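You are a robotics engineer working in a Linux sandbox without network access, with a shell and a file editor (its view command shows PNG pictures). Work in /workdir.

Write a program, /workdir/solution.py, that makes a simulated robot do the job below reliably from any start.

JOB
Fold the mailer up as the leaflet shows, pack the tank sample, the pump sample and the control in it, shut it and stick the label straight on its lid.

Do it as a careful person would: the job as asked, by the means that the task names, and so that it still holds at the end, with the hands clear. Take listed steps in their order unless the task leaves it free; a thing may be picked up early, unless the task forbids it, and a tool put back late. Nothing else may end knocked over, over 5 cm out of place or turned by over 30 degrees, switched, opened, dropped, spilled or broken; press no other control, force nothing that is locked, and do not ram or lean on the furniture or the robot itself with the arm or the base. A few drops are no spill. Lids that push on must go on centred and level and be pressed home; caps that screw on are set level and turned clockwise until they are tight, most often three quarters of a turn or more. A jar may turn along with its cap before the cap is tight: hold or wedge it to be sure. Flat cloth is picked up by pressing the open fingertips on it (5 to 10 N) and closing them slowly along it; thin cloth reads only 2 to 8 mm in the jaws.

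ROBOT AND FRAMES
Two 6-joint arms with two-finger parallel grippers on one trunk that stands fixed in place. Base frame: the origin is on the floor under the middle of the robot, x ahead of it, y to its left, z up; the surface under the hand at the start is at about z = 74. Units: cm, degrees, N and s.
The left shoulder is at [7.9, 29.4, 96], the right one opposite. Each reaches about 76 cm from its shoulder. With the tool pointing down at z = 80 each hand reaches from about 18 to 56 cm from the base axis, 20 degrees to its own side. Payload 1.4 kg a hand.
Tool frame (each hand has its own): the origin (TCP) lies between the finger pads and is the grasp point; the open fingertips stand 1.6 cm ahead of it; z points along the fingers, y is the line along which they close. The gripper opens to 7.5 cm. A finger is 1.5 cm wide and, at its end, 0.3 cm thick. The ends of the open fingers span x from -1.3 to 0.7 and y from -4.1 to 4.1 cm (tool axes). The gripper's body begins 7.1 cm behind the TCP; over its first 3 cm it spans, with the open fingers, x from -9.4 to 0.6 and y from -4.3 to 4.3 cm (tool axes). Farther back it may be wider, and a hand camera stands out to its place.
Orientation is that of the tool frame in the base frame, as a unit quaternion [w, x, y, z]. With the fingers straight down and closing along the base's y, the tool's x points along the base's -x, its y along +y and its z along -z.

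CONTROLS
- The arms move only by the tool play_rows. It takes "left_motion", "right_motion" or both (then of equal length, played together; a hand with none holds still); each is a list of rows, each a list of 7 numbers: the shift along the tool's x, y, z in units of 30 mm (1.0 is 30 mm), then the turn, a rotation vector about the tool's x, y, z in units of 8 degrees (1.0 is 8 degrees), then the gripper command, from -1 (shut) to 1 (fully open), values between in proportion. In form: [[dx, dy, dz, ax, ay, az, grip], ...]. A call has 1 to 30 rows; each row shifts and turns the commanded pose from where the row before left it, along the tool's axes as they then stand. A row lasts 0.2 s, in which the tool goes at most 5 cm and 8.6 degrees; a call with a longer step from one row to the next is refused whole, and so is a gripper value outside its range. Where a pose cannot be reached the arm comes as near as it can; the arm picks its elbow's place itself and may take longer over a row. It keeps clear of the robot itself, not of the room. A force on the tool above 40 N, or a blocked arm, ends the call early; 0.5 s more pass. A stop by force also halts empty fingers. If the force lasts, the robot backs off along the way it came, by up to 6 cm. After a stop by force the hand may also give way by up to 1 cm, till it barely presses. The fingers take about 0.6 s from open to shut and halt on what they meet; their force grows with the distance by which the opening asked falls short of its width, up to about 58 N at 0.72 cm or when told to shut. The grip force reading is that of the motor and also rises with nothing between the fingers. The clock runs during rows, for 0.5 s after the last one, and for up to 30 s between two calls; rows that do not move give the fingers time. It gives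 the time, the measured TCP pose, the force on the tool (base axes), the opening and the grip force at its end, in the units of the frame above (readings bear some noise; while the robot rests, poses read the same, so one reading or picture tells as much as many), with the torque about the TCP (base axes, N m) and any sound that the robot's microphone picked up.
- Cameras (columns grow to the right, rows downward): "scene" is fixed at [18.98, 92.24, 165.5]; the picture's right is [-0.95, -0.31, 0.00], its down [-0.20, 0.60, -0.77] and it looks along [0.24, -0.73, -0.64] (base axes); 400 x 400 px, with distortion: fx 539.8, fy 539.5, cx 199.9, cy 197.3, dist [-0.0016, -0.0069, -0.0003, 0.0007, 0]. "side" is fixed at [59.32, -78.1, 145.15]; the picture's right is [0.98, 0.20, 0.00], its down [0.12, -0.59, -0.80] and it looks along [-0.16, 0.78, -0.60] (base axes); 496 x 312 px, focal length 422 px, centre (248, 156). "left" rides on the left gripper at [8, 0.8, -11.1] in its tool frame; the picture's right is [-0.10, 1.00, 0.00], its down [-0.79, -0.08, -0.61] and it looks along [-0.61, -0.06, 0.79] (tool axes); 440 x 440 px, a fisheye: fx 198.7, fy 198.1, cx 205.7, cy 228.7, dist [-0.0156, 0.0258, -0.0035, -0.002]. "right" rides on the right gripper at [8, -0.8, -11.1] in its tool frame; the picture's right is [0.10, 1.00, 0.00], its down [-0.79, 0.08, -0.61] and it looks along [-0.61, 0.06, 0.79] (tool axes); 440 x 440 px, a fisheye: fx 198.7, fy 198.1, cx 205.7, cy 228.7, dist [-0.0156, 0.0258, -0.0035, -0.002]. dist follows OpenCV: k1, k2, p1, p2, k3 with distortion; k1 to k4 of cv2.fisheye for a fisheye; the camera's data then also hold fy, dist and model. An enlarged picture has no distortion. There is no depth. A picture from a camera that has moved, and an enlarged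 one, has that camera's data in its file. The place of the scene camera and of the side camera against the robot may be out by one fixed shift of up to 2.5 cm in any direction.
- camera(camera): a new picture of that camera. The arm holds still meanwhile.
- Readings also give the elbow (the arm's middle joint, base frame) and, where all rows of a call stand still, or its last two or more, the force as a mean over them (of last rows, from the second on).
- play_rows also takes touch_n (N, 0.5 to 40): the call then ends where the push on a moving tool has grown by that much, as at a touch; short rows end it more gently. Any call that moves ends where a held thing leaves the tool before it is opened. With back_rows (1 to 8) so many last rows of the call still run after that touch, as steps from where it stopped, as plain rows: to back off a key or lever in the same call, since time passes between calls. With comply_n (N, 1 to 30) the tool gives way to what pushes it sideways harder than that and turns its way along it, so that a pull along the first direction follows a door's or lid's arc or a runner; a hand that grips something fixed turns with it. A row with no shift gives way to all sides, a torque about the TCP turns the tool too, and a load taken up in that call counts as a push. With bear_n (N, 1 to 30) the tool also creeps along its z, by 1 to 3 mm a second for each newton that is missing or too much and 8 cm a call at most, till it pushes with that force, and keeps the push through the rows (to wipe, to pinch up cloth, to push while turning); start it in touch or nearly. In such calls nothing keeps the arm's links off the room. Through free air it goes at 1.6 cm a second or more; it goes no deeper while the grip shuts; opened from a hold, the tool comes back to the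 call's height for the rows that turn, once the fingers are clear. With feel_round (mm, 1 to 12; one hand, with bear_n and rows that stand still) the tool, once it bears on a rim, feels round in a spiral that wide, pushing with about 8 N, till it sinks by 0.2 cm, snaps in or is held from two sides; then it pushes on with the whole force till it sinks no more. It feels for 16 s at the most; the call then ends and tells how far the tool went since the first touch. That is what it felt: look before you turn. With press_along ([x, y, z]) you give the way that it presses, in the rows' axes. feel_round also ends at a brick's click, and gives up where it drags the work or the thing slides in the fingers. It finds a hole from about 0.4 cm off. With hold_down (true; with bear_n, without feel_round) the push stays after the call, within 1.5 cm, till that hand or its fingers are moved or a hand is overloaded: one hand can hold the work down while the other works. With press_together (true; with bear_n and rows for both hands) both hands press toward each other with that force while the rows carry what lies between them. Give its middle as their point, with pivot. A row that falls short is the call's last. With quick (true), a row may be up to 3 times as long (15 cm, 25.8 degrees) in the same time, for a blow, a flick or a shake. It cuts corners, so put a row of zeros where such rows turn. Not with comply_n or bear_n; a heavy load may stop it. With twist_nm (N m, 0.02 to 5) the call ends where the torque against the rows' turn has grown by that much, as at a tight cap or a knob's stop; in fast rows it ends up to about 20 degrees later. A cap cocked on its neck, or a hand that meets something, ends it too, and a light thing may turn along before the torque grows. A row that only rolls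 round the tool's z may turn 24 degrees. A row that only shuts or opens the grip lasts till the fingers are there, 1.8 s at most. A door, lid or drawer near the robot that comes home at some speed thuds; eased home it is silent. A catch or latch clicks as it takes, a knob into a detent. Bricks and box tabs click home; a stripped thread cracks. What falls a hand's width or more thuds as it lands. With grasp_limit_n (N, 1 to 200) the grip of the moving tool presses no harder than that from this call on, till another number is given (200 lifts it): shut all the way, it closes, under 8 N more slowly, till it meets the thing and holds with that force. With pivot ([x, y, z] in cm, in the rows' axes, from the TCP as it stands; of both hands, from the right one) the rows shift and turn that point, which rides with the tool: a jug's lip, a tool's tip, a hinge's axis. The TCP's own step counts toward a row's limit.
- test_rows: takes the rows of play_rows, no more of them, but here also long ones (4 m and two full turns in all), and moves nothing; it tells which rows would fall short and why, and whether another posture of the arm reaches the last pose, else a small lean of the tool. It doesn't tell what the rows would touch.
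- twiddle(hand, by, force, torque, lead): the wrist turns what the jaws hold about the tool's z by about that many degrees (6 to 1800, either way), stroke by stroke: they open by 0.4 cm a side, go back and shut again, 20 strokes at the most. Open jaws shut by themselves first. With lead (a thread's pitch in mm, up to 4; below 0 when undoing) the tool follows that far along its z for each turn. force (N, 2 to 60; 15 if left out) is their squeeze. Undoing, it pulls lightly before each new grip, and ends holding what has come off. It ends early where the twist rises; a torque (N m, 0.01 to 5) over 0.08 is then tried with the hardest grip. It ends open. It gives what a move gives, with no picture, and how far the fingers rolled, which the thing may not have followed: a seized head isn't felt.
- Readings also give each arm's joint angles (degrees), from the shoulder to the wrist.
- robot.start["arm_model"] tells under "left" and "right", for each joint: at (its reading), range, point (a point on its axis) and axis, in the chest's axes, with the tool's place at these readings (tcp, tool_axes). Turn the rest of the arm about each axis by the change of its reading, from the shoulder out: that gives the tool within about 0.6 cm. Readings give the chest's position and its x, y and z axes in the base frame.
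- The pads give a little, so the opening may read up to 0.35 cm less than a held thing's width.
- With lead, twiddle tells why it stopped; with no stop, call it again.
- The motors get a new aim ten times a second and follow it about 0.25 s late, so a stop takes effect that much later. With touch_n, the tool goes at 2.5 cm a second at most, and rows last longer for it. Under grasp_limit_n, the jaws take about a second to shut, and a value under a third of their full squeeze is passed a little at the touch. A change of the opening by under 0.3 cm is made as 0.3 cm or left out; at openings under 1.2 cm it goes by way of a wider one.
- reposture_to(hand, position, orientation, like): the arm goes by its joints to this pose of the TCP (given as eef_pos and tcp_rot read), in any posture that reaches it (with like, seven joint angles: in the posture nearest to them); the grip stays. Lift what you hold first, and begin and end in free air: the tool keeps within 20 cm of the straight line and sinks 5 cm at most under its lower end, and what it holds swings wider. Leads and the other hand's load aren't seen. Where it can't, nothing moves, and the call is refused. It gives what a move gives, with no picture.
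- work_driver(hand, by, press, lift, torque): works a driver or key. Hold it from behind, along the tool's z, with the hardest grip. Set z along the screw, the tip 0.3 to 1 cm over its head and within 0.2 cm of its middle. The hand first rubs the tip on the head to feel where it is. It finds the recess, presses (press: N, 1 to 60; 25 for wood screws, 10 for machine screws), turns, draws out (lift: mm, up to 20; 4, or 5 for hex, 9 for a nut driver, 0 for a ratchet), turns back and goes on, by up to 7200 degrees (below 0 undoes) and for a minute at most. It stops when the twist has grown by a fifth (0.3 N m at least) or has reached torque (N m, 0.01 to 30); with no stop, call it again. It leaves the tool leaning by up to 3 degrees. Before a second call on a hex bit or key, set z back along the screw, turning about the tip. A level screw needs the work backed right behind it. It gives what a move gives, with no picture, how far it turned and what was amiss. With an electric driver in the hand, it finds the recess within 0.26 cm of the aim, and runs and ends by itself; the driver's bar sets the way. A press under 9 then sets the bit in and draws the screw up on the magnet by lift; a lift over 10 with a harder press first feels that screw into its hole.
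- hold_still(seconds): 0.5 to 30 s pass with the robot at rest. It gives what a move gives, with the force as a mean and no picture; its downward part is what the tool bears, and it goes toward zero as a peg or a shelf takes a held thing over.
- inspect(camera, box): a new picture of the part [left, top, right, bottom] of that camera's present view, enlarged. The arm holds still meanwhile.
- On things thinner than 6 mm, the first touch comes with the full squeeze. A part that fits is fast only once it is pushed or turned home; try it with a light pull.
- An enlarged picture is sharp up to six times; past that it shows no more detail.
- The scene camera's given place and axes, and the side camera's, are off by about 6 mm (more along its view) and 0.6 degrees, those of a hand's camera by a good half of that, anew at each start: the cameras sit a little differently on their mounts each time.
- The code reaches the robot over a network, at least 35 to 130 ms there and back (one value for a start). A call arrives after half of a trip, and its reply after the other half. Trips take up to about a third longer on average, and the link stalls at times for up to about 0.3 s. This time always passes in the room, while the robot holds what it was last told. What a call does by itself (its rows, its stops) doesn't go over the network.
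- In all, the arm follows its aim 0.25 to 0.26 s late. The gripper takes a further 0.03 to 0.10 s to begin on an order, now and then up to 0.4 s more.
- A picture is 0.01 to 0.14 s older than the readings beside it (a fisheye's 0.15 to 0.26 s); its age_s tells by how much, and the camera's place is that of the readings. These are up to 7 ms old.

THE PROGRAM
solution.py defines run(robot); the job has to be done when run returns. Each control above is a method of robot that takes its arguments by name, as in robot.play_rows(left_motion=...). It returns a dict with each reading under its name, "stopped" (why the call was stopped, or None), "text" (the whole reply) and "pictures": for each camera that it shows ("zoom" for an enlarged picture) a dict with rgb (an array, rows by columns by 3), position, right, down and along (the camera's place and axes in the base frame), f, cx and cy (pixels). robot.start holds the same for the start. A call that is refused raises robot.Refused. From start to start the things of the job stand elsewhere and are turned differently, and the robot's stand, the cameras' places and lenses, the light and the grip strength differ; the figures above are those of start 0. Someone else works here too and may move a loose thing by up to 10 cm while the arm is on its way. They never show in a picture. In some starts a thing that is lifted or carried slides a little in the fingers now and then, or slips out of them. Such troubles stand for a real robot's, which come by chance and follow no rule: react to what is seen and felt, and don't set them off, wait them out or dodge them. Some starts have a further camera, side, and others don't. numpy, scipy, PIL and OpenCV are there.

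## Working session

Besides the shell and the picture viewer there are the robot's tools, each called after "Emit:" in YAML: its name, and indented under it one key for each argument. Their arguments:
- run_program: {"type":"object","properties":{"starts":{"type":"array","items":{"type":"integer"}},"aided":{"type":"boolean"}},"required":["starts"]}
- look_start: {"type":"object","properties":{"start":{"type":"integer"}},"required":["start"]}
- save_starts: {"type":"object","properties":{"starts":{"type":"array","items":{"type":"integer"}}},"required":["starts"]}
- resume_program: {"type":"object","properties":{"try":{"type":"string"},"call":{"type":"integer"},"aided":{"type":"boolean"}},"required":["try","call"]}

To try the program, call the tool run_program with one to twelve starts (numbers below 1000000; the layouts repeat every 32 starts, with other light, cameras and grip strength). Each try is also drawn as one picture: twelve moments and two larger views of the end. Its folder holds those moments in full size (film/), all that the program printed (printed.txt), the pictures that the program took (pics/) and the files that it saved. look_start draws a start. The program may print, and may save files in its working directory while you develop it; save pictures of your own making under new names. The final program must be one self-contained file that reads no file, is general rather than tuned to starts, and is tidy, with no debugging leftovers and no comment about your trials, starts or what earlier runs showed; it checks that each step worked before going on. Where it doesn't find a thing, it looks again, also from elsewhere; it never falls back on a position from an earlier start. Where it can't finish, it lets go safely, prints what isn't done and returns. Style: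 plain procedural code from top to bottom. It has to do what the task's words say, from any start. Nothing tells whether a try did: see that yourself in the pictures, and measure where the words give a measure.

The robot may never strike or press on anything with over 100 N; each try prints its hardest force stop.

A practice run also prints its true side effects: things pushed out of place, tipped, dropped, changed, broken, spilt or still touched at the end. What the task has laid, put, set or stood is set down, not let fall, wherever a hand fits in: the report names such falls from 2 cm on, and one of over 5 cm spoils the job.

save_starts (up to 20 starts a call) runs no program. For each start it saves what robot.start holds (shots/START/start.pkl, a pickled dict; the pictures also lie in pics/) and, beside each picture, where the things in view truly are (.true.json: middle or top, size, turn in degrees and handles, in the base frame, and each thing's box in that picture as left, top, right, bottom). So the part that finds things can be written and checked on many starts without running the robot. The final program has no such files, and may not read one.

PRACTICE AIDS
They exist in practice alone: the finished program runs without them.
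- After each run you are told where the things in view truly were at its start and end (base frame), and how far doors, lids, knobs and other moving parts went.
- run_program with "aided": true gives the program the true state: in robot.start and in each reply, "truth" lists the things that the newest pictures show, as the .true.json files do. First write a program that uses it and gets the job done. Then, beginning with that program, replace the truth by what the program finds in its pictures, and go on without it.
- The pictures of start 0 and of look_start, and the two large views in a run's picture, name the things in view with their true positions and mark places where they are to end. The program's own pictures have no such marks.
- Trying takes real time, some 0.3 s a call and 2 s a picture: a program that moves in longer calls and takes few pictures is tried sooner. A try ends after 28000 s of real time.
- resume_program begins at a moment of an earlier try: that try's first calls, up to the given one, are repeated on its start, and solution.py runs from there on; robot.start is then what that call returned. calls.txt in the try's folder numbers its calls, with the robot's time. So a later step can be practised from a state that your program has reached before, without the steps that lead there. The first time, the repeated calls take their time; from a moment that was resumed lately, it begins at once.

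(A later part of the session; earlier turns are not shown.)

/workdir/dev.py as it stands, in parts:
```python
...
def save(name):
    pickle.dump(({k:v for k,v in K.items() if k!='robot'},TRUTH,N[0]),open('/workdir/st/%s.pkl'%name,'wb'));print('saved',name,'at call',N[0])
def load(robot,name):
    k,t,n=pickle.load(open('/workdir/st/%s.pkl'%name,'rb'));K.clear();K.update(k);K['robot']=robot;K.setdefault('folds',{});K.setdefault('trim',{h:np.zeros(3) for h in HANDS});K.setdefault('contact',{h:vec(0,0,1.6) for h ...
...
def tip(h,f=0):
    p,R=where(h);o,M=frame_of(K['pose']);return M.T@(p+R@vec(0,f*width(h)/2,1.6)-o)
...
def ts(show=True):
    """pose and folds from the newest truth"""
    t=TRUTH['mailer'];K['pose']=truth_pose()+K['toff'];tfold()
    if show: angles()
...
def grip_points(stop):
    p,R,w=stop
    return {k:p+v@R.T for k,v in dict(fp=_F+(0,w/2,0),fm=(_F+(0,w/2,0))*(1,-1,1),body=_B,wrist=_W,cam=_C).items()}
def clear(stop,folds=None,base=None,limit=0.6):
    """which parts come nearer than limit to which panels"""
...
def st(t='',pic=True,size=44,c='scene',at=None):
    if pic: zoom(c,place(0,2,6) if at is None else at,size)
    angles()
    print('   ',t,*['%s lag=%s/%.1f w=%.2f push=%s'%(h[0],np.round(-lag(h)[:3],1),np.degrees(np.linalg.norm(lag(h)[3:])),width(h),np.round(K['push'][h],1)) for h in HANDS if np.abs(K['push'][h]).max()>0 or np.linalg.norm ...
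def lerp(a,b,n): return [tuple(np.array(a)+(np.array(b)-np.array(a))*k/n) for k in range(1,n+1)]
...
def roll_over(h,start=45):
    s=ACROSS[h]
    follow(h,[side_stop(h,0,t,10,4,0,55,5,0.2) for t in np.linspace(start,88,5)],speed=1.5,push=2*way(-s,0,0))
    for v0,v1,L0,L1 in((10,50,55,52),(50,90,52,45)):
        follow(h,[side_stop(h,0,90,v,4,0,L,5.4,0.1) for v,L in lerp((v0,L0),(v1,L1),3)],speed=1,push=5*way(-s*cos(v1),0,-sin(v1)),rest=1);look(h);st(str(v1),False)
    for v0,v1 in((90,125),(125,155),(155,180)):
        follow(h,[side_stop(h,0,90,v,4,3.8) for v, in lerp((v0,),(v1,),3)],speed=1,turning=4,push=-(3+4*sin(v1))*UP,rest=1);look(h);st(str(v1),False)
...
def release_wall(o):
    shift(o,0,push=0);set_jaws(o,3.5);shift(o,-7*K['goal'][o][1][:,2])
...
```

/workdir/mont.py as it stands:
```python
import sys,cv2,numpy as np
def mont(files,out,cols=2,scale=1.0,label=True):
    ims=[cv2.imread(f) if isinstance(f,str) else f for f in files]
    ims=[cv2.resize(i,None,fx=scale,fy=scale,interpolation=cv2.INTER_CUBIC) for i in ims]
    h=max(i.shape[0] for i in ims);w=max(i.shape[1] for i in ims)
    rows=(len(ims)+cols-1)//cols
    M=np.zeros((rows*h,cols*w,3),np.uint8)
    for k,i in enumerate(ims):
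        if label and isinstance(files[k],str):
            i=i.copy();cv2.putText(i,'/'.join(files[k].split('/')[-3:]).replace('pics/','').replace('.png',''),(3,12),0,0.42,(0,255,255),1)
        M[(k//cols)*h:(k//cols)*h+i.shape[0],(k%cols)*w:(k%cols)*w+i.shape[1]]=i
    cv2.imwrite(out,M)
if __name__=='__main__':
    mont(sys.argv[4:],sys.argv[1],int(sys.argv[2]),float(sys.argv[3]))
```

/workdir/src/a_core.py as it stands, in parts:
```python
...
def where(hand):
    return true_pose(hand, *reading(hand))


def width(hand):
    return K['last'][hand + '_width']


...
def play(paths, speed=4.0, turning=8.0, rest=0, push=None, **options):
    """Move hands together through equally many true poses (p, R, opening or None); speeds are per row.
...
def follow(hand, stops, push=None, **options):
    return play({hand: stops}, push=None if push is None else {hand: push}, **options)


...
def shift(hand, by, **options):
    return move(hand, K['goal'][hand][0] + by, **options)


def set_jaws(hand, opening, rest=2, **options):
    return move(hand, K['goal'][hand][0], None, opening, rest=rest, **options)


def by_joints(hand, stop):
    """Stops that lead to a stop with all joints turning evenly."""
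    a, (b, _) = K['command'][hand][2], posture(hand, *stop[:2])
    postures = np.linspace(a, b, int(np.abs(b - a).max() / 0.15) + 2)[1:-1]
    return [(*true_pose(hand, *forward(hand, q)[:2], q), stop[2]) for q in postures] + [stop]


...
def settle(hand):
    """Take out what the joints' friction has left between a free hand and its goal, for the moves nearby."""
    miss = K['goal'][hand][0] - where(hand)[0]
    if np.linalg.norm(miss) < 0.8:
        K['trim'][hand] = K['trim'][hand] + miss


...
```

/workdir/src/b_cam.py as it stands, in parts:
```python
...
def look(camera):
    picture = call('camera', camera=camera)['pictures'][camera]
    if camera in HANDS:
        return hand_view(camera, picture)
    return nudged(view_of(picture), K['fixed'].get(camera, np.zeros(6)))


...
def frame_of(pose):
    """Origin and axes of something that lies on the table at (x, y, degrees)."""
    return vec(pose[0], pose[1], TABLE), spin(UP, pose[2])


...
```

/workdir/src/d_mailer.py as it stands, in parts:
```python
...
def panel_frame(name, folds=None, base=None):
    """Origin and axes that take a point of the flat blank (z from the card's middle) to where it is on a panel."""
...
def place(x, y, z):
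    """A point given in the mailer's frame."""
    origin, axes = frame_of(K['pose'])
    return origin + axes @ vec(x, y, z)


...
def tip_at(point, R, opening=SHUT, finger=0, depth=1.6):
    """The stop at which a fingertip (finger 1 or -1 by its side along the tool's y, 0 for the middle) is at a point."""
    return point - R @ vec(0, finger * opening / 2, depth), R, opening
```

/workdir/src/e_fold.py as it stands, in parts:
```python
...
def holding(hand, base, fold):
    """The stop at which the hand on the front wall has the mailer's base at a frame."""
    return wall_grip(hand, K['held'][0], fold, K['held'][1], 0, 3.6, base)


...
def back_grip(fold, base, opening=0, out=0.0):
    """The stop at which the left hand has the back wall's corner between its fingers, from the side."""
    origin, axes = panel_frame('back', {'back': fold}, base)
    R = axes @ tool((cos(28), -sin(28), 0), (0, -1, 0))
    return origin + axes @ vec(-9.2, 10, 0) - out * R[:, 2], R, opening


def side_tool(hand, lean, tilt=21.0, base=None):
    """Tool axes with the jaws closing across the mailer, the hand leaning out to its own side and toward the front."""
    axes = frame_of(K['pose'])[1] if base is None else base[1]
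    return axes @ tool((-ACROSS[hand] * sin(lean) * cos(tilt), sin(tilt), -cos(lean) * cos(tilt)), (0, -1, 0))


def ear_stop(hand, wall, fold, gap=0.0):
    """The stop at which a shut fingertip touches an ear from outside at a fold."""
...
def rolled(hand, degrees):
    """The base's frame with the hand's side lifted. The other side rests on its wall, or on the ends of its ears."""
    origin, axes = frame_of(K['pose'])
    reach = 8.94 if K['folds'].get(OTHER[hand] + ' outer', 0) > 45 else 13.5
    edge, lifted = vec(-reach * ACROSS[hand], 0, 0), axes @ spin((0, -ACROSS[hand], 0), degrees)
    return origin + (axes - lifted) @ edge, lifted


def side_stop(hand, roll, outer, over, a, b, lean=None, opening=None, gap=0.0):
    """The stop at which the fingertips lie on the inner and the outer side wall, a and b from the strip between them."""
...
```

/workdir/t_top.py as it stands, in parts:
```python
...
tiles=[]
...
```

```bash
cd /workdir; cat >> dev.py <<'E'
def fork_back(o,to=86):
    b=K['folds']['back'];base=frame_of(K['pose']);a=back_grip(max(b,70),base,4.5,6)
    assert follow(o,by_joints(o,(a[0]+6*UP,*a[1:]))+[a]);assert follow(o,[back_grip(b,base,4.5,0.8)],speed=2);settle(o)
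    follow(o,[back_grip(b,base,4.5,0.3),back_grip(b,base,0,0.3)],rest=2);st('pinched',False)
    follow(o,[back_grip(f,base,0,0.3) for f in np.linspace(b,to,4)[1:]],push=-6*UP,turning=5,rest=1)
def leave_side(h):
    p,R,_=side_stop(h,0,35,10,4,0,55,5,1.2);follow(h,[(p-3*R[:,2],R,SHUT)]);set_jaws(h,5)
E
cat > solution.py <<'E'
import sys; sys.path.insert(0,'/workdir')
from dev import *
def run(robot):
    load(robot,'raisedR');h,o='right','left'
    shift(o,0,push=0)
    K['pose']=K['pose']+(-3,-6,0)
    play({o:[holding(o,frame_of(K['pose']),90)],h:[side_stop(h,0,35,10,3.5,0,55,SHUT,0.2)]},speed=1.5);leave_side(h)
    release_wall(o);look(h);ts();fork_back(o);look(h);st('back held',False);ts(False);save('backheld')
    assert width(o)<0.5
    roll_over(h,35);save('preclick')
    set_jaws(h,0);look(h);st('shut',True)
    set_jaws(h,2.5);look(h);st('open',False)
E
```

```text
(no output)
```

Emit:
resume_program:
  try: "056_start29"
  call: 152
  aided: true

```text
start 29: the program ran to its end; ended at 255 s after 29 calls; force stops 0; side effects: lab box left dust is still touched; lab box right side is still touched; lab box right inner is still touched; picture: runs/060_start29/film.png
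truly, at the start (base frame, cm): mailer middle [39.6, -6.9, 74.1], turned -90.0 degrees; tank sample middle [58.1, 24.5, 75.7], turned -67.0 degrees; mailer inside top [40.0, -6.9, 74.3], turned -90.0 degrees; pump sample middle [47.1, 17.0, 75.7], turned -46.0 degrees; control middle [58.3, 9.7, 75.7], turned 124.0 degrees; label middle [48.1, -35.8, 81.5], turned -74.0 degrees; mailer right outer wall middle [39.6, -18.6, 74.1], turned to -0.0 degrees (shut 90.0, open 0.0); mailer right front ear middle [31.7, -17.6, 74.1], turned to -0.0 degrees (shut 90.0, open 0.0); mailer right wall top middle [39.6, -21.9, 74.1], turned to -0.0 degrees (shut 90.0, open 0.0); red lead middle [38.4, 56.0, 74.2]; mailer right inner wall middle [39.6, -25.0, 74.1], turned to -0.0 degrees (shut 90.0, open 0.0); white lead middle [38.4, 44.0, 74.2]; mailer front wall middle [31.6, -6.9, 74.1], turned to 0.0 degrees (shut 90.0, open 0.0); mailer right back ear middle [47.5, -17.6, 74.1], turned to 0.0 degrees (shut 90.0, open 0.0); mailer back wall middle [47.7, -6.9, 74.1], turned to -0.0 degrees (shut 90.0, open 0.0); red plug middle [50.4, 53.8, 74.6], turned -90.0 degrees
truly, at the end (base frame, cm): mailer middle [40.1, -7.8, 74.2], turned -89.0 degrees; tank sample middle [58.1, 24.5, 75.7], turned -67.0 degrees; mailer inside top [40.5, -7.7, 74.4], turned -89.0 degrees; pump sample middle [48.7, 16.4, 75.7], turned -37.0 degrees; control middle [55.2, 18.6, 75.7], turned 55.0 degrees; label middle [49.3, -31.3, 81.5], turned -88.0 degrees; mailer right inner wall middle [40.2, -15.3, 77.8], turned to 120.3 degrees (shut 90.0, open 0.0); mailer right outer wall middle [40.2, -16.6, 77.2], turned to 90.1 degrees (shut 90.0, open 0.0); mailer right wall top middle [40.2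, -16.3, 80.3], turned to 42.9 degrees (shut 90.0, open 0.0); mailer right back ear middle [44.3, -16.2, 77.7], turned to 89.6 degrees (shut 90.0, open 0.0); mailer right front ear middle [37.1, -16.2, 77.1], turned to 90.9 degrees (shut 90.0, open 0.0); mailer left lid wing middle [47.5, 2.2, 84.7], turned to 4.2 degrees (shut 90.0, open 0.0); mailer left back ear middle [46.3, 3.1, 76.7], turned to -5.2 degrees (shut 90.0, open 0.0); mailer back wall middle [46.3, -7.7, 77.0], turned to 68.0 degrees (shut 90.0, open 0.0); mailer front wall middle [34.7, -7.8, 77.0], turned to 85.4 degrees (shut 90.0, open 0.0); mailer left outer wall middle [40.0, 4.0, 74.2], turned to 0.8 degrees (shut 90.0, open 0.0)
truly, parts that move: mailer right outer wall turns from 90 (shut) to 0 (open) degrees: -0 at the start, -0 to 91.2 on the way, 90.1 at the end; mailer right front ear turns from 90 (shut) to 0 (open) degrees: -0 at the start, -0 to 104 on the way, 90.9 at the end; mailer right wall top turns from 90 (shut) to 0 (open) degrees: -0 at the start, -0 to 68 on the way, 42.9 at the end; mailer right inner wall turns from 90 (shut) to 0 (open) degrees: -0 at the start, -0 to 123.9 on the way, 120.3 at the end; mailer front wall turns from 90 (shut) to 0 (open) degrees: 0 at the start, 0 to 90.5 on the way, 85.4 at the end; mailer right back ear turns from 90 (shut) to 0 (open) degrees: 0 at the start, 0 to 102 on the way, 89.6 at the end; mailer back wall turns from 90 (shut) to 0 (open) degrees: -0 at the start, -0 to 70.1 on the way, 68 at the end; mailer left front ear turns from 90 (shut) to 0 (open) degrees: -33.9 at the start, -33.9 to -33.9 on the way, -33.9 at the end
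ack=70 Louter=2 ~Lfrontear=-34 Lbackear=-5 Lwalltop=1 Linner=1 lid=16 ~Rlidwing=1 Llidwing=2
    back held l lag=[1.6 0.5 1.4]/2.6 w=0.20 push=[0 0 -6 0 0 0] r lag=[0 0.2 0.2]/0.5 w=5.02 push=[0 0 0 0 0 0]
saved backheld at call 165
   T#168 [39.6, -7.3, 74.4] -94.0 2 Router=91 Rfrontear=104 Rwalltop=44 Rinner=13 ~front=86 Rbackear=96 ~back=70 Louter=2 ~Lfrontear=-34 Lbackear=-5 ~Lwalltop=1 ~Linner=1 lid=17 Rlidwing=1 Llidwing=10
    50 l lag=[1.5 0.2 1.4]/2.3 w=0.20 push=[0 0 -6 0 0 0] r lag=[-0.7 0 -0.8]/1.8 w=5.41 push=[-0.2 3.2 -3.8 0 0 0]
   T#170 [39.7, -7.4, 74.2] -94.0 0 Router=91 Rfrontear=103 Rwalltop=68 Rinner=32 ~front=86 Rbackear=102 back=70 Louter=1 ~Lfrontear=-34 Lbackear=-5 ~Lwalltop=1 ~Linner=1 ~lid=17 Rlidwing=1 Llidwing=9
    90 l lag=[1.5 0.1 1.4]/2.5 w=0.20 push=[0 0 -6 0 0 0] r lag=[-0.4 -0.3 -0.6]/1.5 w=5.41 push=[0 0 -5 0 0 0]
   T#172 [39.6, -7.4, 74.1] -94.0 0 Router=89 Rfrontear=92 Rwalltop=56 Rinner=86 ~front=86 Rbackear=92 back=69 ~Lfrontear=-34 Lbackear=-5 ~Lwalltop=1 ~Linner=1 ~lid=17 Rlidwing=1 Llidwing=9
    125 l lag=[1.5 0 1.4]/2.6 w=0.20 push=[0 0 -6 0 0 0] r lag=[-0.8 -0.1 -1]/2.1 w=4.55 push=[0 0 -6.3 0 0 0]
   ! 173 stopped in row 7 (right hand): the held thing left the tool; the commanded pose is now the measured one
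   T#174 [39.8, -7.5, 74.2] -93.0 0 Router=89 Rfrontear=90 Rwalltop=48 Rinner=109 front=85 Rbackear=89 back=69 ~Lfrontear=-34 Lbackear=-5 ~Lwalltop=1 ~Linner=1 ~lid=17 ~Rlidwing=1 Llidwing=8
    155 l lag=[1.6 0 1.6]/2.8 w=0.20 push=[0 0 -6 0 0 0] r lag=[0 0 0]/0.0 w=2.74 push=[0 0 0 0 0 0]
   T#176 [40.0, -7.5, 74.2] -92.0 0 Router=90 Rfrontear=90 Rwalltop=55 Rinner=124 ~front=85 Rbackear=90 back=69 ~Lfrontear=-34 Lbackear=-5 ~Lwalltop=1 ~Linner=1 ~lid=17 Rlidwing=1 Llidwing=7
    180 l lag=[1.6 0.2 1.6]/2.7 w=0.20 push=[0 0 -6 0 0 0] r lag=[-0.3 0.2 -0.2]/5.4 w=1.32 push=[0 0 -3 0 0 0]
saved preclick at call 176
   T#179 [40.1, -7.4, 74.3] -91.0 1 Router=90 Rfrontear=90 Rwalltop=55 Rinner=124 front=85 Rbackear=90 back=68 ~Lfrontear=-34 Lbackear=-5 ~Lwalltop=1 ~Linner=1 ~lid=17 ~Rlidwing=1 Llidwing=6
    shut l lag=[1.6 0.5 1.7]/2.8 w=0.20 push=[0 0 -6 0 0 0] r lag=[0 0.4 -0.1]/6.8 w=1.09 push=[0 0 -3 0 0 0]
   T#181 [40.1, -7.8, 74.2] -89.0 1 Router=90 Rfrontear=91 Rwalltop=43 Rinner=120 front=85 Rbackear=90 back=68 ~Lfrontear=-34 Lbackear=-5 ~Lwalltop=1 ~Linner=1 ~lid=17 ~Rlidwing=1 Llidwing=4
    open l lag=[1.5 0.3 1.7]/2.6 w=0.20 push=[0 0 -6 0 0 0] r lag=[0.2 0.6 0]/4.5 w=2.67 push=[0 0 -3 0 0 0]
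```

```bash
cd /workdir; d=runs/060_start29; cut -c1-220 $d/printed.txt | head -6; cat > t.py <<'E'
from dev import *
load(None,'backheld')
print(K['last']['text'][:260]);print(K['toff'],K['pose'],K['folds'])
s=(*where('left'),width('left'))
print(clear(s,limit=1.5));print(tip('left',1),tip('left',-1));print(frame_of(K['pose'])[1].T@s[1])
o,M=frame_of(K['pose'])
for k,P in grip_points(s).items(): Q=(P-o)@M;print(k,Q.min(0),Q.max(0))
E
python3 t.py; python3 mont.py v/a.png 3 1.4 $(ls $d/pics/*.png | grep -v 000_ | sed -n 2,3p) $(ls $d/pics/*zoom.png | tail -1)
```

```text
   T#160 [40.7, -7.8, 74.1] -87.0 0 Router=44 Rfrontear=92 Rwalltop=1 Rinner=1 front=86 ~Rbackear=76 ~back=65 Lfrontear=-34 Lbackear=-5 Lwalltop=1 ~Linner=2 ~Rlidwing=1
   T#163 [40.7, -7.8, 74.3] -88.0 2 Router=44 ~Rfrontear=92 Rwalltop=1 Rinner=1 ~front=86 ~Rbackear=76 back=65 ~Lfrontear=-34 Lbackear=-5 Lwalltop=1 Linner=1 lid=1 ~Rlidwing=1 Llidwing=3
    pinched l lag=[0.9 0.3 1.7]/2.2 w=0.20 push=[0 0 0 0 0 0] r lag=[0 0.2 0.2]/0.5 w=5.02 push=[0 0 0 0 0 0]
   T#165 [40.8, -8.0, 74.4] -87.0 1 Router=44 ~Rfrontear=92 Rwalltop=1 Rinner=1 ~front=86 ~Rbackear=76 back=70 Louter=2 ~Lfrontear=-34 Lbackear=-5 Lwalltop=1 Linner=1 lid=16 ~Rlidwing=1 Llidwing=2
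    back held l lag=[1.6 0.5 1.4]/2.6 w=0.20 push=[0 0 -6 0 0 0] r lag=[0 0.2 0.2]/0.5 w=5.02 push=[0 0 0 0 0 0]
saved backheld at call 165
t: 238.8
left_eef_pos: [47.68, 2.11, 80.42]
left_tcp_rot: [0.371, 0.572, 0.631, -0.369]
left_wrist_force: [2.6, 3.8, 13.1]
left_moment: [0.67, 0.34, 0.06]
left_width: 0.2
left_gripper_force: 49.7
left_joint angles: [20.0, 45.1, 0.0, 100.9, -3.6, 34.7, -44.2]
l
[-0.9 -0.18 -0.17] [39.9 -8.18 -87.17] {'front': 86.1, 'back': 70.1, 'lid': 16.0, 'left front ear': -33.9, 'left back ear': -5.1, 'left outer': 1.7, 'left top': 1.2, 'left inner': 1.3, 'right front ear': 91.5, 'right back ear': 76.1, 'right outer': 43.6, 'right top': 1.3, 'right inner': 1.3, 'right wing': 1.1, 'left wing': 2.4}
['fp-back 0.2', 'fp-lid 0.7', 'fp-left back ear 0.0', 'fp-left wing 0.0', 'fm-back 0.2', 'fm-lid 0.7', 'fm-left back ear 0.0', 'fm-left wing 0.0']
[-8.63 7.11 5.78] [-8.63 6.91 5.79]
[[-0.45 -0.04 0.89]
 [-0.07 1 0.01]
 [-0.89 -0.06 -0.45]]
fp [-16.71 6.98 5.19] [-8.38 9.59 16.79]
fm [-16.61 4.19 5.21] [-8.37 7.37 16.86]
body [-19.41 2.48 8.95] [-11.97 11.96 19.65]
wrist [-31.26 3.89 12.11] [-15.53 10.38 24.34]
cam [-25.31 4.99 3.12] [-22.3 7.84 14.42]
```

View /workdir/v/a.png

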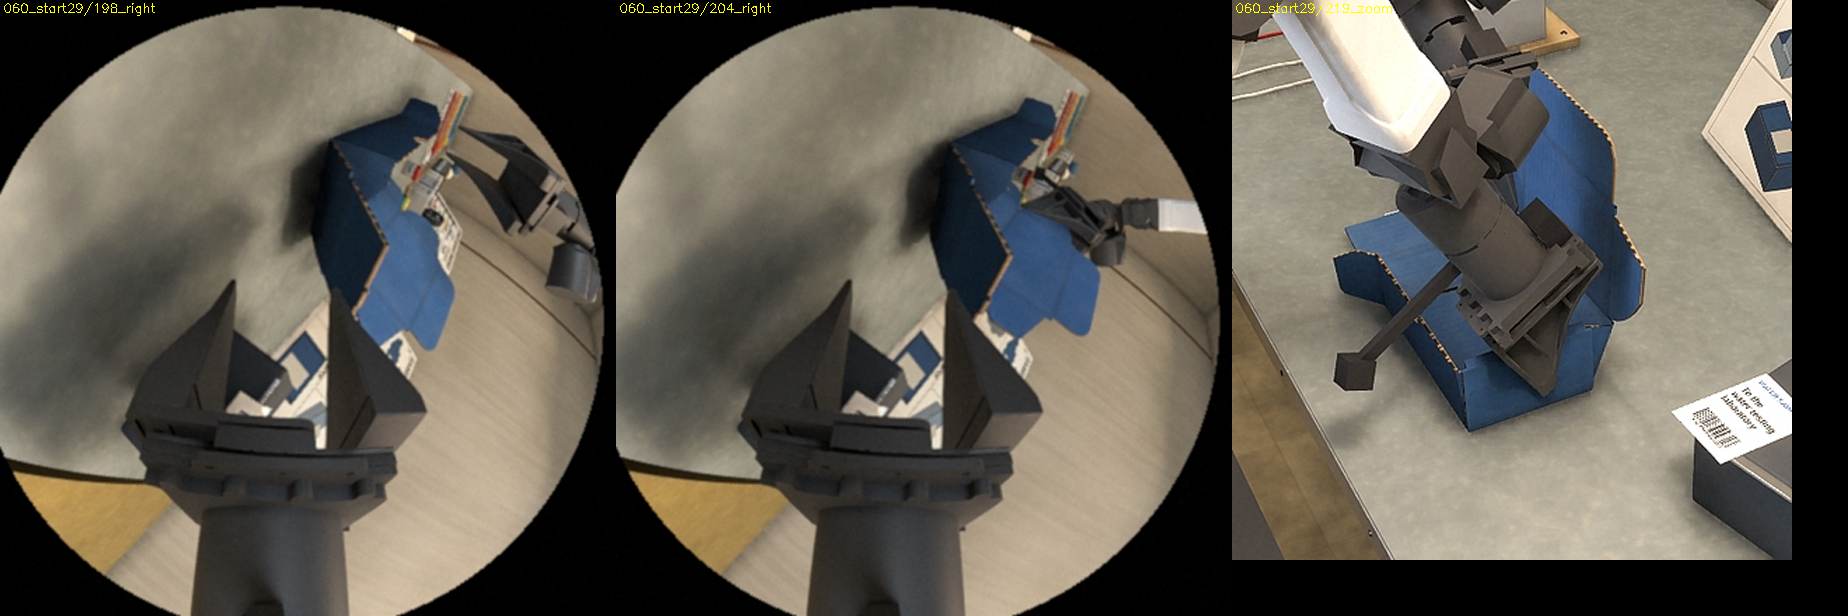

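```bash
cd /workdir; cat t_top.py | head -40; python3 - <<'E'
import json,glob,collections
C=collections.Counter()
for s in range(32):
    names={}
    for f in glob.glob('shots/%d/pics/*.true.json'%s):
        d=json.load(open(f))
        for t in (d if isinstance(d,list) else d.get('things',d)): names[t['name']]=t
    for n in names: C[n]+=1
print([(k,v) for k,v in C.items() if not k.startswith('mailer')])
print(names['label'],names['control'])
E
```

```text
from dev import *
tiles=[]
for s in range(32):
    st=pickle.load(open(f'shots/{s}/start.pkl','rb'))
    class R_: start=st
    begin(R_)
    V={c:(hand_view(c,p) if c in HANDS else view_of(p)) for c,p in st['pictures'].items()}
    x,y=np.mgrid[95:10:-0.4,55:-55:-0.4]
    P=np.column_stack([x.ravel(),y.ravel(),np.full(x.size,74.)])
    best=np.zeros((x.size,3));bs=np.full(x.size,-1.)
    for c,pr in (('side',2),('scene',1)):
        v=V[c];u=project(v,P);ok=in_picture(v,u)
        col=np.stack([sample(v['rgb'][...,k].astype(np.float32),u) for k in range(3)],1)
        sc=ok*np.where(col.max(1)<65,0.1*pr,pr)
        m=sc>bs;best[m]=col[m]*ok[m,None];bs[m]=sc[m]
    im=np.ascontiguousarray(best.reshape(*x.shape,3)[...,::-1].astype(np.uint8))
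    for g in (20,40,60,80): cv2.line(im,(0,int((95-g)/.4)),(im.shape[1],int((95-g)/.4)),(0,255,255),1)
    cv2.line(im,(137,0),(137,220),(0,255,255),1)
    cv2.putText(im,str(s),(2,14),0,0.5,(0,0,255),2);tiles.append(im)
cv2.imwrite('v/a.png',np.vstack([np.hstack((tiles+[tiles[0]*0]*3)[i*7:i*7+7]) for i in range(5)]))
[('tank sample', 32), ('pump sample', 32), ('control', 32), ('label', 32), ('white lead', 10), ('red lead', 9), ('label feeder', 7), ('white plug', 3), ('red plug', 3)]
{'name': 'label', 'centre': [62.7, -10.9, 81.5], 'size': [6.0, 8.0, 0.0], 'yaw': -101.0, 'tilt': 0, 'foot_top_z': [81.5, 81.6], 'box': [40, 283, 59, 297]} {'name': 'control', 'centre': [57.1, 46.4, 75.7], 'size': [3.6, 3.6, 3.4], 'yaw': -44.0, 'tilt': 0, 'foot_top_z': [74.0, 77.4], 'box': [186, 270, 198, 286]}
```

```bash
cd /workdir; python3 - <<'E'
s=open('t_top.py').read()
s=s.replace("x,y=np.mgrid[95:10:-0.4,55:-55:-0.4]","x,y=np.mgrid[90:15:-0.36,65:-55:-0.36]").replace("(('side',2),('scene',1))","(('side',1),('scene',2))").replace("if c in V","")
s=s.replace("v=V[c];","\n        if c not in V: continue\n        v=V[c];").replace("        \n","")
s=s.replace("int((95-g)/.4)","int((90-g)/.36)").replace("cv2.line(im,(137,0),(137,220),(0,255,255),1)","[cv2.line(im,(int((65-g)/.36),0),(int((65-g)/.36),220),(0,255,255),1) for g in (0,30)]")
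s=s.replace("(tiles+[tiles[0]*0]*3)[i*7:i*7+7]) for i in range(5)","(tiles+[tiles[0]*0]*4)[i*6:i*6+6]) for i in range(6)")
open('t_top.py','w').write(s)
E
python3 t_top.py; python3 - <<'E'
import json,glob
for s in range(32):
    n={}
    for f in glob.glob('/workdir/shots/%d/pics/*.true.json'%s):
        d=json.load(open(f))
        for t in (d if isinstance(d,list) else d.get('things',d)): n[t['name']]=t
    f=lambda k:'(%.0f,%.0f)'%tuple(n[k]['centre'][:2])
    print(s,'M'+f('mailer'),int(n['mailer']['yaw']),'J',f('tank sample'),f('pump sample'),f('control'),'L'+f('label'),int(n['label']['yaw']))
E
```

```text
0 M(39,-1) -102 J (42,32) (55,19) (60,28) L(56,-28) -85
1 M(51,-10) 74 J (51,18) (49,26) (58,19) L(56,-37) -83
2 M(38,-2) -110 J (53,17) (63,27) (51,32) L(50,-28) -109
3 M(52,12) 130 J (65,36) (66,23) (60,29) L(57,-26) -109
4 M(48,-5) -124 J (44,19) (65,30) (55,18) L(62,-31) -90
5 M(36,17) -102 J (57,32) (53,44) (50,32) L(56,-17) -91
6 M(41,1) -109 J (51,34) (72,22) (38,25) L(53,-25) -93
7 M(37,2) -120 J (33,22) (46,30) (54,24) L(51,-35) -54
8 M(48,-8) 123 J (60,16) (61,5) (40,20) L(59,-43) -63
9 M(44,3) -104 J (34,22) (34,38) (44,29) L(43,-28) -58
10 M(36,-7) -107 J (33,16) (48,17) (40,19) L(53,-42) -89
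11 M(44,-3) -81 J (68,35) (51,20) (63,19) L(64,-25) -85
12 M(43,4) -119 J (53,37) (58,16) (49,30) L(58,-33) -64
13 M(47,-6) -121 J (70,22) (47,22) (55,30) L(59,-32) -95
14 M(51,4) 103 J (65,20) (49,33) (36,22) L(38,-28) -77
15 M(46,2) 137 J (70,20) (59,23) (49,36) L(43,-32) -83
16 M(44,-3) -113 J (43,34) (40,27) (39,19) L(58,-26) -108
17 M(33,-4) -74 J (56,19) (45,34) (59,12) L(33,-34) -91
18 M(39,4) -80 J (38,40) (57,30) (27,34) L(50,-21) -106
19 M(42,12) -86 J (40,40) (63,40) (69,28) L(44,-22) -102
20 M(47,6) -83 J (40,32) (56,32) (71,26) L(68,-29) -77
21 M(48,8) 140 J (47,39) (64,26) (37,35) L(41,-24) -76
22 M(32,0) -104 J (43,40) (61,35) (53,32) L(47,-24) -87
23 M(38,16) -86 J (40,44) (51,36) (62,36) L(44,-21) -87
24 M(37,8) -88 J (56,30) (49,34) (43,42) L(52,-18) -122
25 M(37,-4) -31 J (48,34) (42,27) (29,16) L(44,-27) -123
26 M(48,9) -168 J (48,25) (55,29) (65,23) L(48,-33) -70
27 M(45,-6) -36 J (53,25) (36,18) (27,28) L(34,-24) -105
28 M(36,2) -56 J (28,27) (46,36) (53,38) L(43,-28) -81
29 M(40,-7) -90 J (58,24) (47,17) (58,10) L(48,-36) -74
30 M(47,9) -73 J (48,34) (66,39) (71,28) L(62,-17) -85
31 M(47,11) -82 J (51,35) (45,41) (57,46) L(63,-11) -101
```

View /workdir/v/a.png

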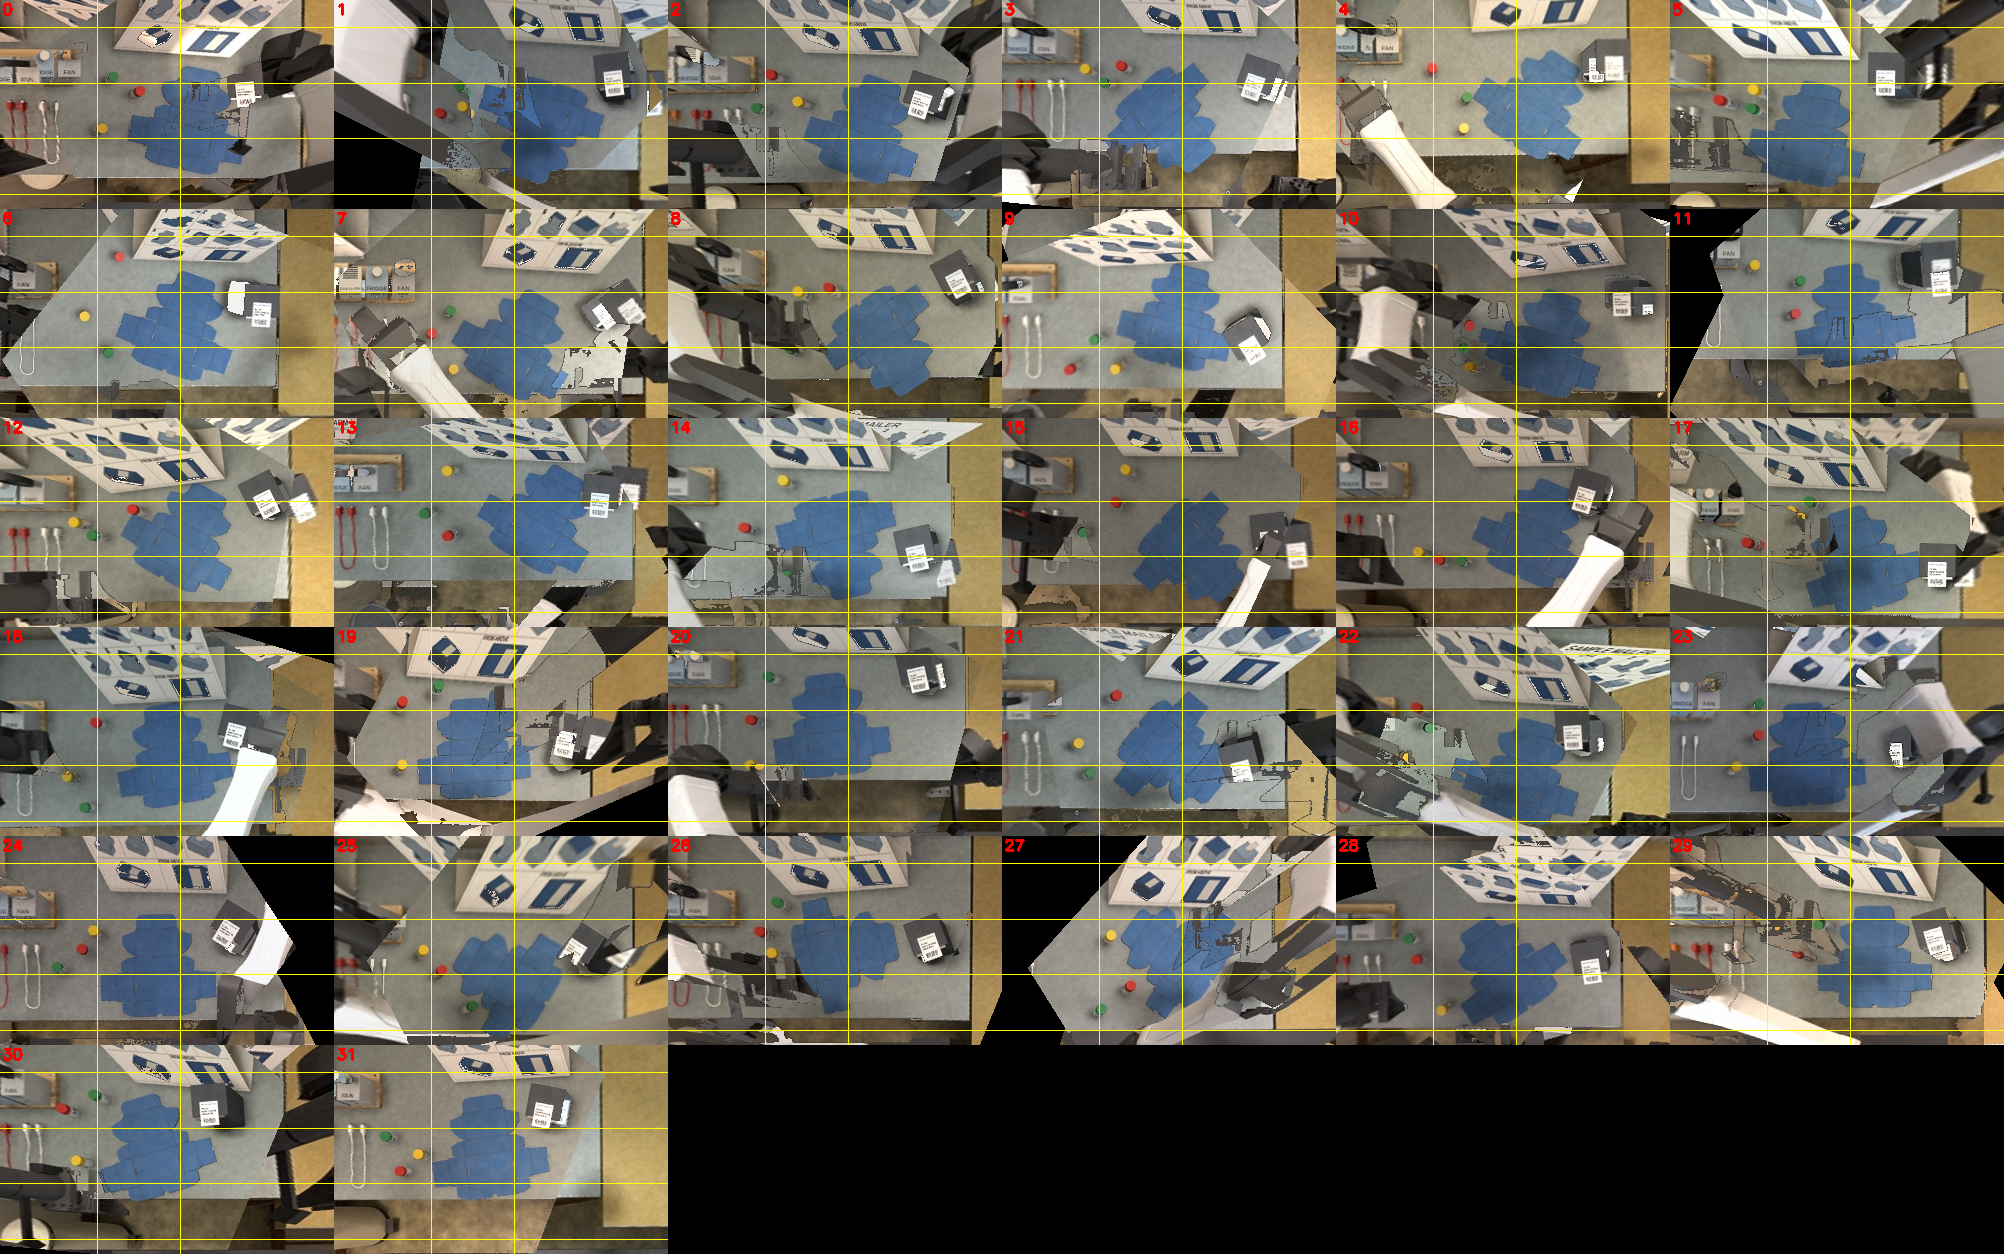

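```bash
cd /workdir; python3 - <<'E'
p='src/e_fold.py';s=open(p).read()
s=s.replace("reach = 8.94 if K['folds'].get(OTHER[hand] + ' outer', 0) > 45 else 13.5","reach = 8.94 if K['folds'].get(OTHER[hand] + ' outer', 0) > 45 else 28")
open(p,'w').write(s)
E
cat >> dev.py <<'E'
def sweep1(hand,wall,top,force=1):
    s=ACROSS[hand];t=1 if wall=='back' else -1
    R=side_tool(hand,45,10 if t>0 else 16);p,R,w=tip_at(place(10.2*s,(10.3 if t<0 else 8)*t,1.9),R)
    assert follow(hand,[(p-6*R[:,2]+5*UP,R,w),(p-5*R[:,2],R,w),(p,R,w),tip_at(place(11.5*s,6.2*t,2),R)],speed=2.5)
    for f0,f1 in((0,70),(70,top-20),(top-20,top)):
        nm='%s %s ear'%(hand,wall);n=panel_frame(nm,{nm:f1})[1][:,2]
        assert follow(hand,[ear_stop(hand,wall,f) for f in np.linspace(f0,f1,5)[1:]],speed=1,rest=1,push=force*n*(1+f1/80))
        if f1>100: look(hand);st(str(f1),False)
    assert follow(hand,[ear_stop(hand,wall,f) for f in (top-18,115,95,80,65)],speed=1,push=0)
    p,R,w=ear_stop(hand,wall,65,1);follow(hand,[(p-5*R[:,2],R,w)]);look(hand);st('free',False)
def raise_side(h,hold,top):
    o=OTHER[h]
    def go(steps,**k): assert play({h:[side_stop(h,*s) for s in steps],o:[hold(rolled(h,s[0])) for s in steps]},**k)
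    p,R,w=side_stop(h,top,0,0,7.5,0,65,SHUT,2.0)
    follow(h,[(p+7*UP,R,w)])
    follow(o,[hold(rolled(h,r*top)) for r in(1/3,2/3,1)],push=-1*UP,turning=5,speed=1,rest=1)
    A=(top,0,0,3.2,0,65,SHUT,2.0);B=(0.8*top,20,15,3.2,0,62,SHUT,0.2);C=(top/4,55,15,3.3,0,55,SHUT,0.2);D=(0,70,15,3.5,0,55,SHUT,0.2);E=(0,90,25,3.5,0,55,SHUT,0.2)
    follow(h,[(p,R,w)],speed=2);look(h);st('lifted',False);follow(h,[side_stop(h,*A)],speed=2)
    go(lerp(A,B,2)+lerp(B,C,3)+[D],speed=1.5)
    shift(o,0,push=-8*UP)
    follow(h,[side_stop(h,*s) for s in lerp(D,E,3)],speed=1,push=3*way(-ACROSS[h],0,0),rest=1);look(h);st('raised',False)
    follow(h,[side_stop(h,0,t,10,3.5,0,55,SHUT,0.2) for t in(75,60,45,35)],speed=1.5,push=0);look(h);st('rest',False)
E
cat > solution.py <<'E'
import sys; sys.path.insert(0,'/workdir')
from dev import *
def run(robot):
    load(robot,'forked');h,o='right','left'
    K['pose']=vec(41,0,-90);base=frame_of(K['pose'])
    follow(h,by_joints(h,(place(24,0,14),side_tool('right',45),SHUT)))
    assert follow(o,[back_grip(b,base) for b in(110,125,135)],push=5*way(0,-0.5,-1),turning=6,rest=1);look(h);st('over',False)
    assert follow(o,[back_grip(b,base) for b in(120,100,88)],push=-8*UP,turning=6,rest=1);look(h);ts();K['folds']['front']=90
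    sweep1(h,'back',150);sweep1(h,'front',135,0.5);save('earsR');ts(False)
    raise_side(h,lambda base:back_grip(88,base),9);ts(False);save('raisedR')
    leave_side(h)
    roll_over(h,35);save('preclick')
    set_jaws(h,0);look(h);st('shut',True)
    set_jaws(h,2.5);look(h);st('open',False)
E
```

```text
(no output)
```

Emit:
resume_program:
  try: "053_start29"
  call: 95
  aided: true

```text
start 29: the program crashed; ended at 166 s after 15 calls; force stops 0; side effects: lab box back is still touched; lab box left dust is still touched; lab box left back ear is still touched; picture: runs/061_start29/film.png
truly, at the start (base frame, cm): mailer middle [39.6, -6.9, 74.1], turned -90.0 degrees; tank sample middle [58.1, 24.5, 75.7], turned -67.0 degrees; mailer inside top [40.0, -6.9, 74.3], turned -90.0 degrees; pump sample middle [47.1, 17.0, 75.7], turned -46.0 degrees; control middle [58.3, 9.7, 75.7], turned 124.0 degrees; label middle [48.1, -35.8, 81.5], turned -74.0 degrees; mailer right outer wall middle [39.6, -18.6, 74.1], turned to -0.0 degrees (shut 90.0, open 0.0); mailer right front ear middle [31.7, -17.6, 74.1], turned to -0.0 degrees (shut 90.0, open 0.0); mailer right wall top middle [39.6, -21.9, 74.1], turned to -0.0 degrees (shut 90.0, open 0.0); red lead middle [38.4, 56.0, 74.2]; mailer right inner wall middle [39.6, -25.0, 74.1], turned to -0.0 degrees (shut 90.0, open 0.0); white lead middle [38.4, 44.0, 74.2]; mailer front wall middle [31.6, -6.9, 74.1], turned to 0.0 degrees (shut 90.0, open 0.0); mailer right back ear middle [47.5, -17.6, 74.1], turned to 0.0 degrees (shut 90.0, open 0.0); mailer back wall middle [47.7, -6.9, 74.1], turned to -0.0 degrees (shut 90.0, open 0.0); red plug middle [50.4, 53.8, 74.6], turned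 -90.0 degrees
truly, at the end (base frame, cm): mailer middle [41.3, 0.0, 74.2], turned -93.0 degrees; tank sample middle [58.1, 24.5, 75.7], turned -67.0 degrees; mailer inside top [41.7, 0.0, 74.4], turned -93.0 degrees; pump sample middle [50.0, 20.3, 75.7], turned -44.0 degrees; control middle [55.2, 18.6, 75.7], turned 55.0 degrees; label middle [48.1, -35.8, 81.5], turned -74.0 degrees; mailer left back ear middle [47.0, 10.5, 76.9], turned to 3.8 degrees (shut 90.0, open 0.0); mailer left lid wing middle [47.5, 9.6, 84.9], turned to 1.8 degrees (shut 90.0, open 0.0); mailer left outer wall middle [41.9, 11.8, 74.2], turned to 1.1 degrees (shut 90.0, open 0.0); mailer right front ear middle [34.2, -10.0, 76.9], turned to -33.9 degrees (shut 90.0, open 0.0); mailer left wall top middle [42.1, 15.0, 74.2], turned to 0.3 degrees (shut 90.0, open 0.0); mailer back wall middle [46.6, -0.2, 77.1], turned to 86.9 degrees (shut 90.0, open 0.0); mailer left inner wall middle [42.2, 18.1, 74.3], turned to -0.1 degrees (shut 90.0, open 0.0); mailer lid middle [47.0, -0.2, 85.0], turned to 0.3 degrees (shut 90.0, open 0.0); mailer left front ear middle [35.2, 10.7, 76.8], turned to -34.0 degrees (shut 90.0, open 0.0); mailer right wall top middle [40.6, -14.9, 74.3], turned to 1.0 degrees (shut 90.0, open 0.0)
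truly, parts that move: mailer right outer wall turns from 90 (shut) to 0 (open) degrees: -0 at the start, -0.4 to 10.7 on the way, -0.4 at the end; mailer right front ear turns from 90 (shut) to 0 (open) degrees: -0 at the start, -34.1 to -0 on the way, -33.9 at the end; mailer right wall top turns from 90 (shut) to 0 (open) degrees: -0 at the start, -0.1 to 5.5 on the way, 1 at the end; mailer right inner wall turns from 90 (shut) to 0 (open) degrees: -0 at the start, -0 to 4.7 on the way, 1.1 at the end; mailer front wall turns from 90 (shut) to 0 (open) degrees: 0 at the start, 0 to 92.5 on the way, 85.7 at the end; mailer right back ear turns from 90 (shut) to 0 (open) degrees: 0 at the start, 0 to 50.1 on the way, 24.5 at the end; mailer back wall turns from 90 (shut) to 0 (open) degrees: -0 at the start, -0.3 to 134 on the way, 86.9 at the end; mailer left back ear turns from 90 (shut) to 0 (open) degrees: 0.2 at the start, -0.9 to 7.8 on the way, 3.8 at the end
   T#98 [41.0, -0.7, 74.3] -91.0 1 ~Rfrontear=-34 ~Rwalltop=1 Rinner=1 front=86 back=134 Lfrontear=-34 ~Rlidwing=1
    over l lag=[-0.6 -0.4 0.1]/2.4 w=0.23 push=[-2.5 0 -5 0 0 0] r lag=[-0.1 0 0]/0.4 w=0.00 push=[0 0 0 0 0 0]
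   T#100 [41.5, -1.0, 74.2] -91.0 1 ~Rfrontear=-34 ~Rwalltop=1 Rinner=1 ~front=86 back=88 Lfrontear=-34 Rlidwing=1
   T#104 [40.8, 0.1, 74.3] -96.0 1 ~Rfrontear=-34 Rwalltop=1 Rinner=1 ~front=86 Rbackear=49 back=87 Louter=1 ~Lfrontear=-34 Lbackear=7 Rlidwing=2 Llidwing=4
    130 l lag=[-0.1 -0.1 0.1]/1.0 w=0.26 push=[0 0 -8 0 0 0] r lag=[1.7 -1.4 0.3]/4.3 w=0.00 push=[1.7 2 -0.1 0 0 0]
   T#106 [41.1, 0.2, 74.3] -94.0 1 ~Rfrontear=-34 Rwalltop=1 Rinner=1 ~front=86 Rbackear=50 back=87 Louter=1 ~Lfrontear=-34 Lbackear=6 Rlidwing=3 Llidwing=3
    150 l lag=[0.1 0.2 0.1]/1.1 w=0.23 push=[0 0 -8 0 0 0] r lag=[1.9 -1.9 0.4]/5.2 w=0.00 push=[2.5 1.4 -0.1 0 0 0]
   T#109 [41.2, 0.1, 74.2] -94.0 1 ~Rfrontear=-34 Rwalltop=1 Rinner=1 ~front=86 Rbackear=24 back=87 Louter=1 ~Lfrontear=-34 Lbackear=5 Llidwing=2
    free l lag=[0 0.2 0.1]/1.2 w=0.26 push=[0 0 -8 0 0 0] r lag=[0 0 -0.2]/0.4 w=0.00 push=[0 0 0 0 0 0]
   ! 110 right hand out of reach, approached as far as the arm can: row 9 (row 9: the arm would meet the robot's body; short by 1.1 cm and 0.0 degrees)
Traceback (most recent call last):
  File "solution.py", line 9, in run
    sweep1(h,'back',150);sweep1(h,'front',135,0.5);save('earsR');ts(False)
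                         ~~~~~~^^^^^^^^^^^^^^^^^^^
  File "/workdir/dev.py", line 257, in sweep1
    assert follow(hand,[(p-6*R[:,2]+5*UP,R,w),(p-5*R[:,2],R,w),(p,R,w),tip_at(place(11.5*s,6.2*t,2),R)],speed=2.5)
           ~~~~~~^^^^^^^^^^^^^^^^^^^^^^^^^^^^^^^^^^^^^^^^^^^^^^^^^^^^^^^^^^^^^^^^^^^^^^^^^^^^^^^^^^^^^^^^^^^^^^^^^
AssertionError
```

```bash
cd /workdir; cut -c1-200 $(ls -d runs/* | tail -1)/printed.txt | head -26
```

```text
   T#98 [41.0, -0.7, 74.3] -91.0 1 ~Rfrontear=-34 ~Rwalltop=1 Rinner=1 front=86 back=134 Lfrontear=-34 ~Rlidwing=1
    over l lag=[-0.6 -0.4 0.1]/2.4 w=0.23 push=[-2.5 0 -5 0 0 0] r lag=[-0.1 0 0]/0.4 w=0.00 push=[0 0 0 0 0 0]
   T#100 [41.5, -1.0, 74.2] -91.0 1 ~Rfrontear=-34 ~Rwalltop=1 Rinner=1 ~front=86 back=88 Lfrontear=-34 Rlidwing=1
   T#104 [40.8, 0.1, 74.3] -96.0 1 ~Rfrontear=-34 Rwalltop=1 Rinner=1 ~front=86 Rbackear=49 back=87 Louter=1 ~Lfrontear=-34 Lbackear=7 Rlidwing=2 Llidwing=4
    130 l lag=[-0.1 -0.1 0.1]/1.0 w=0.26 push=[0 0 -8 0 0 0] r lag=[1.7 -1.4 0.3]/4.3 w=0.00 push=[1.7 2 -0.1 0 0 0]
   T#106 [41.1, 0.2, 74.3] -94.0 1 ~Rfrontear=-34 Rwalltop=1 Rinner=1 ~front=86 Rbackear=50 back=87 Louter=1 ~Lfrontear=-34 Lbackear=6 Rlidwing=3 Llidwing=3
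    150 l lag=[0.1 0.2 0.1]/1.1 w=0.23 push=[0 0 -8 0 0 0] r lag=[1.9 -1.9 0.4]/5.2 w=0.00 push=[2.5 1.4 -0.1 0 0 0]
   T#109 [41.2, 0.1, 74.2] -94.0 1 ~Rfrontear=-34 Rwalltop=1 Rinner=1 ~front=86 Rbackear=24 back=87 Louter=1 ~Lfrontear=-34 Lbackear=5 Llidwing=2
    free l lag=[0 0.2 0.1]/1.2 w=0.26 push=[0 0 -8 0 0 0] r lag=[0 0 -0.2]/0.4 w=0.00 push=[0 0 0 0 0 0]
   ! 110 right hand out of reach, approached as far as the arm can: row 9 (row 9: the arm would meet the robot's body; short by 1.1 cm and 0.0 degrees)
Traceback (most recent call last):
  File "solution.py", line 9, in run
    sweep1(h,'back',150);sweep1(h,'front',135,0.5);save('earsR');ts(False)
                         ~~~~~~^^^^^^^^^^^^^^^^^^^
  File "/workdir/dev.py", line 257, in sweep1
    assert follow(hand,[(p-6*R[:,2]+5*UP,R,w),(p-5*R[:,2],R,w),(p,R,w),tip_at(place(11.5*s,6.2*t,2),R)],speed=2.5)
           ~~~~~~^^^^^^^^^^^^^^^^^^^^^^^^^^^^^^^^^^^^^^^^^^^^^^^^^^^^^^^^^^^^^^^^^^^^^^^^^^^^^^^^^^^^^^^^^^^^^^^^^
AssertionError
```

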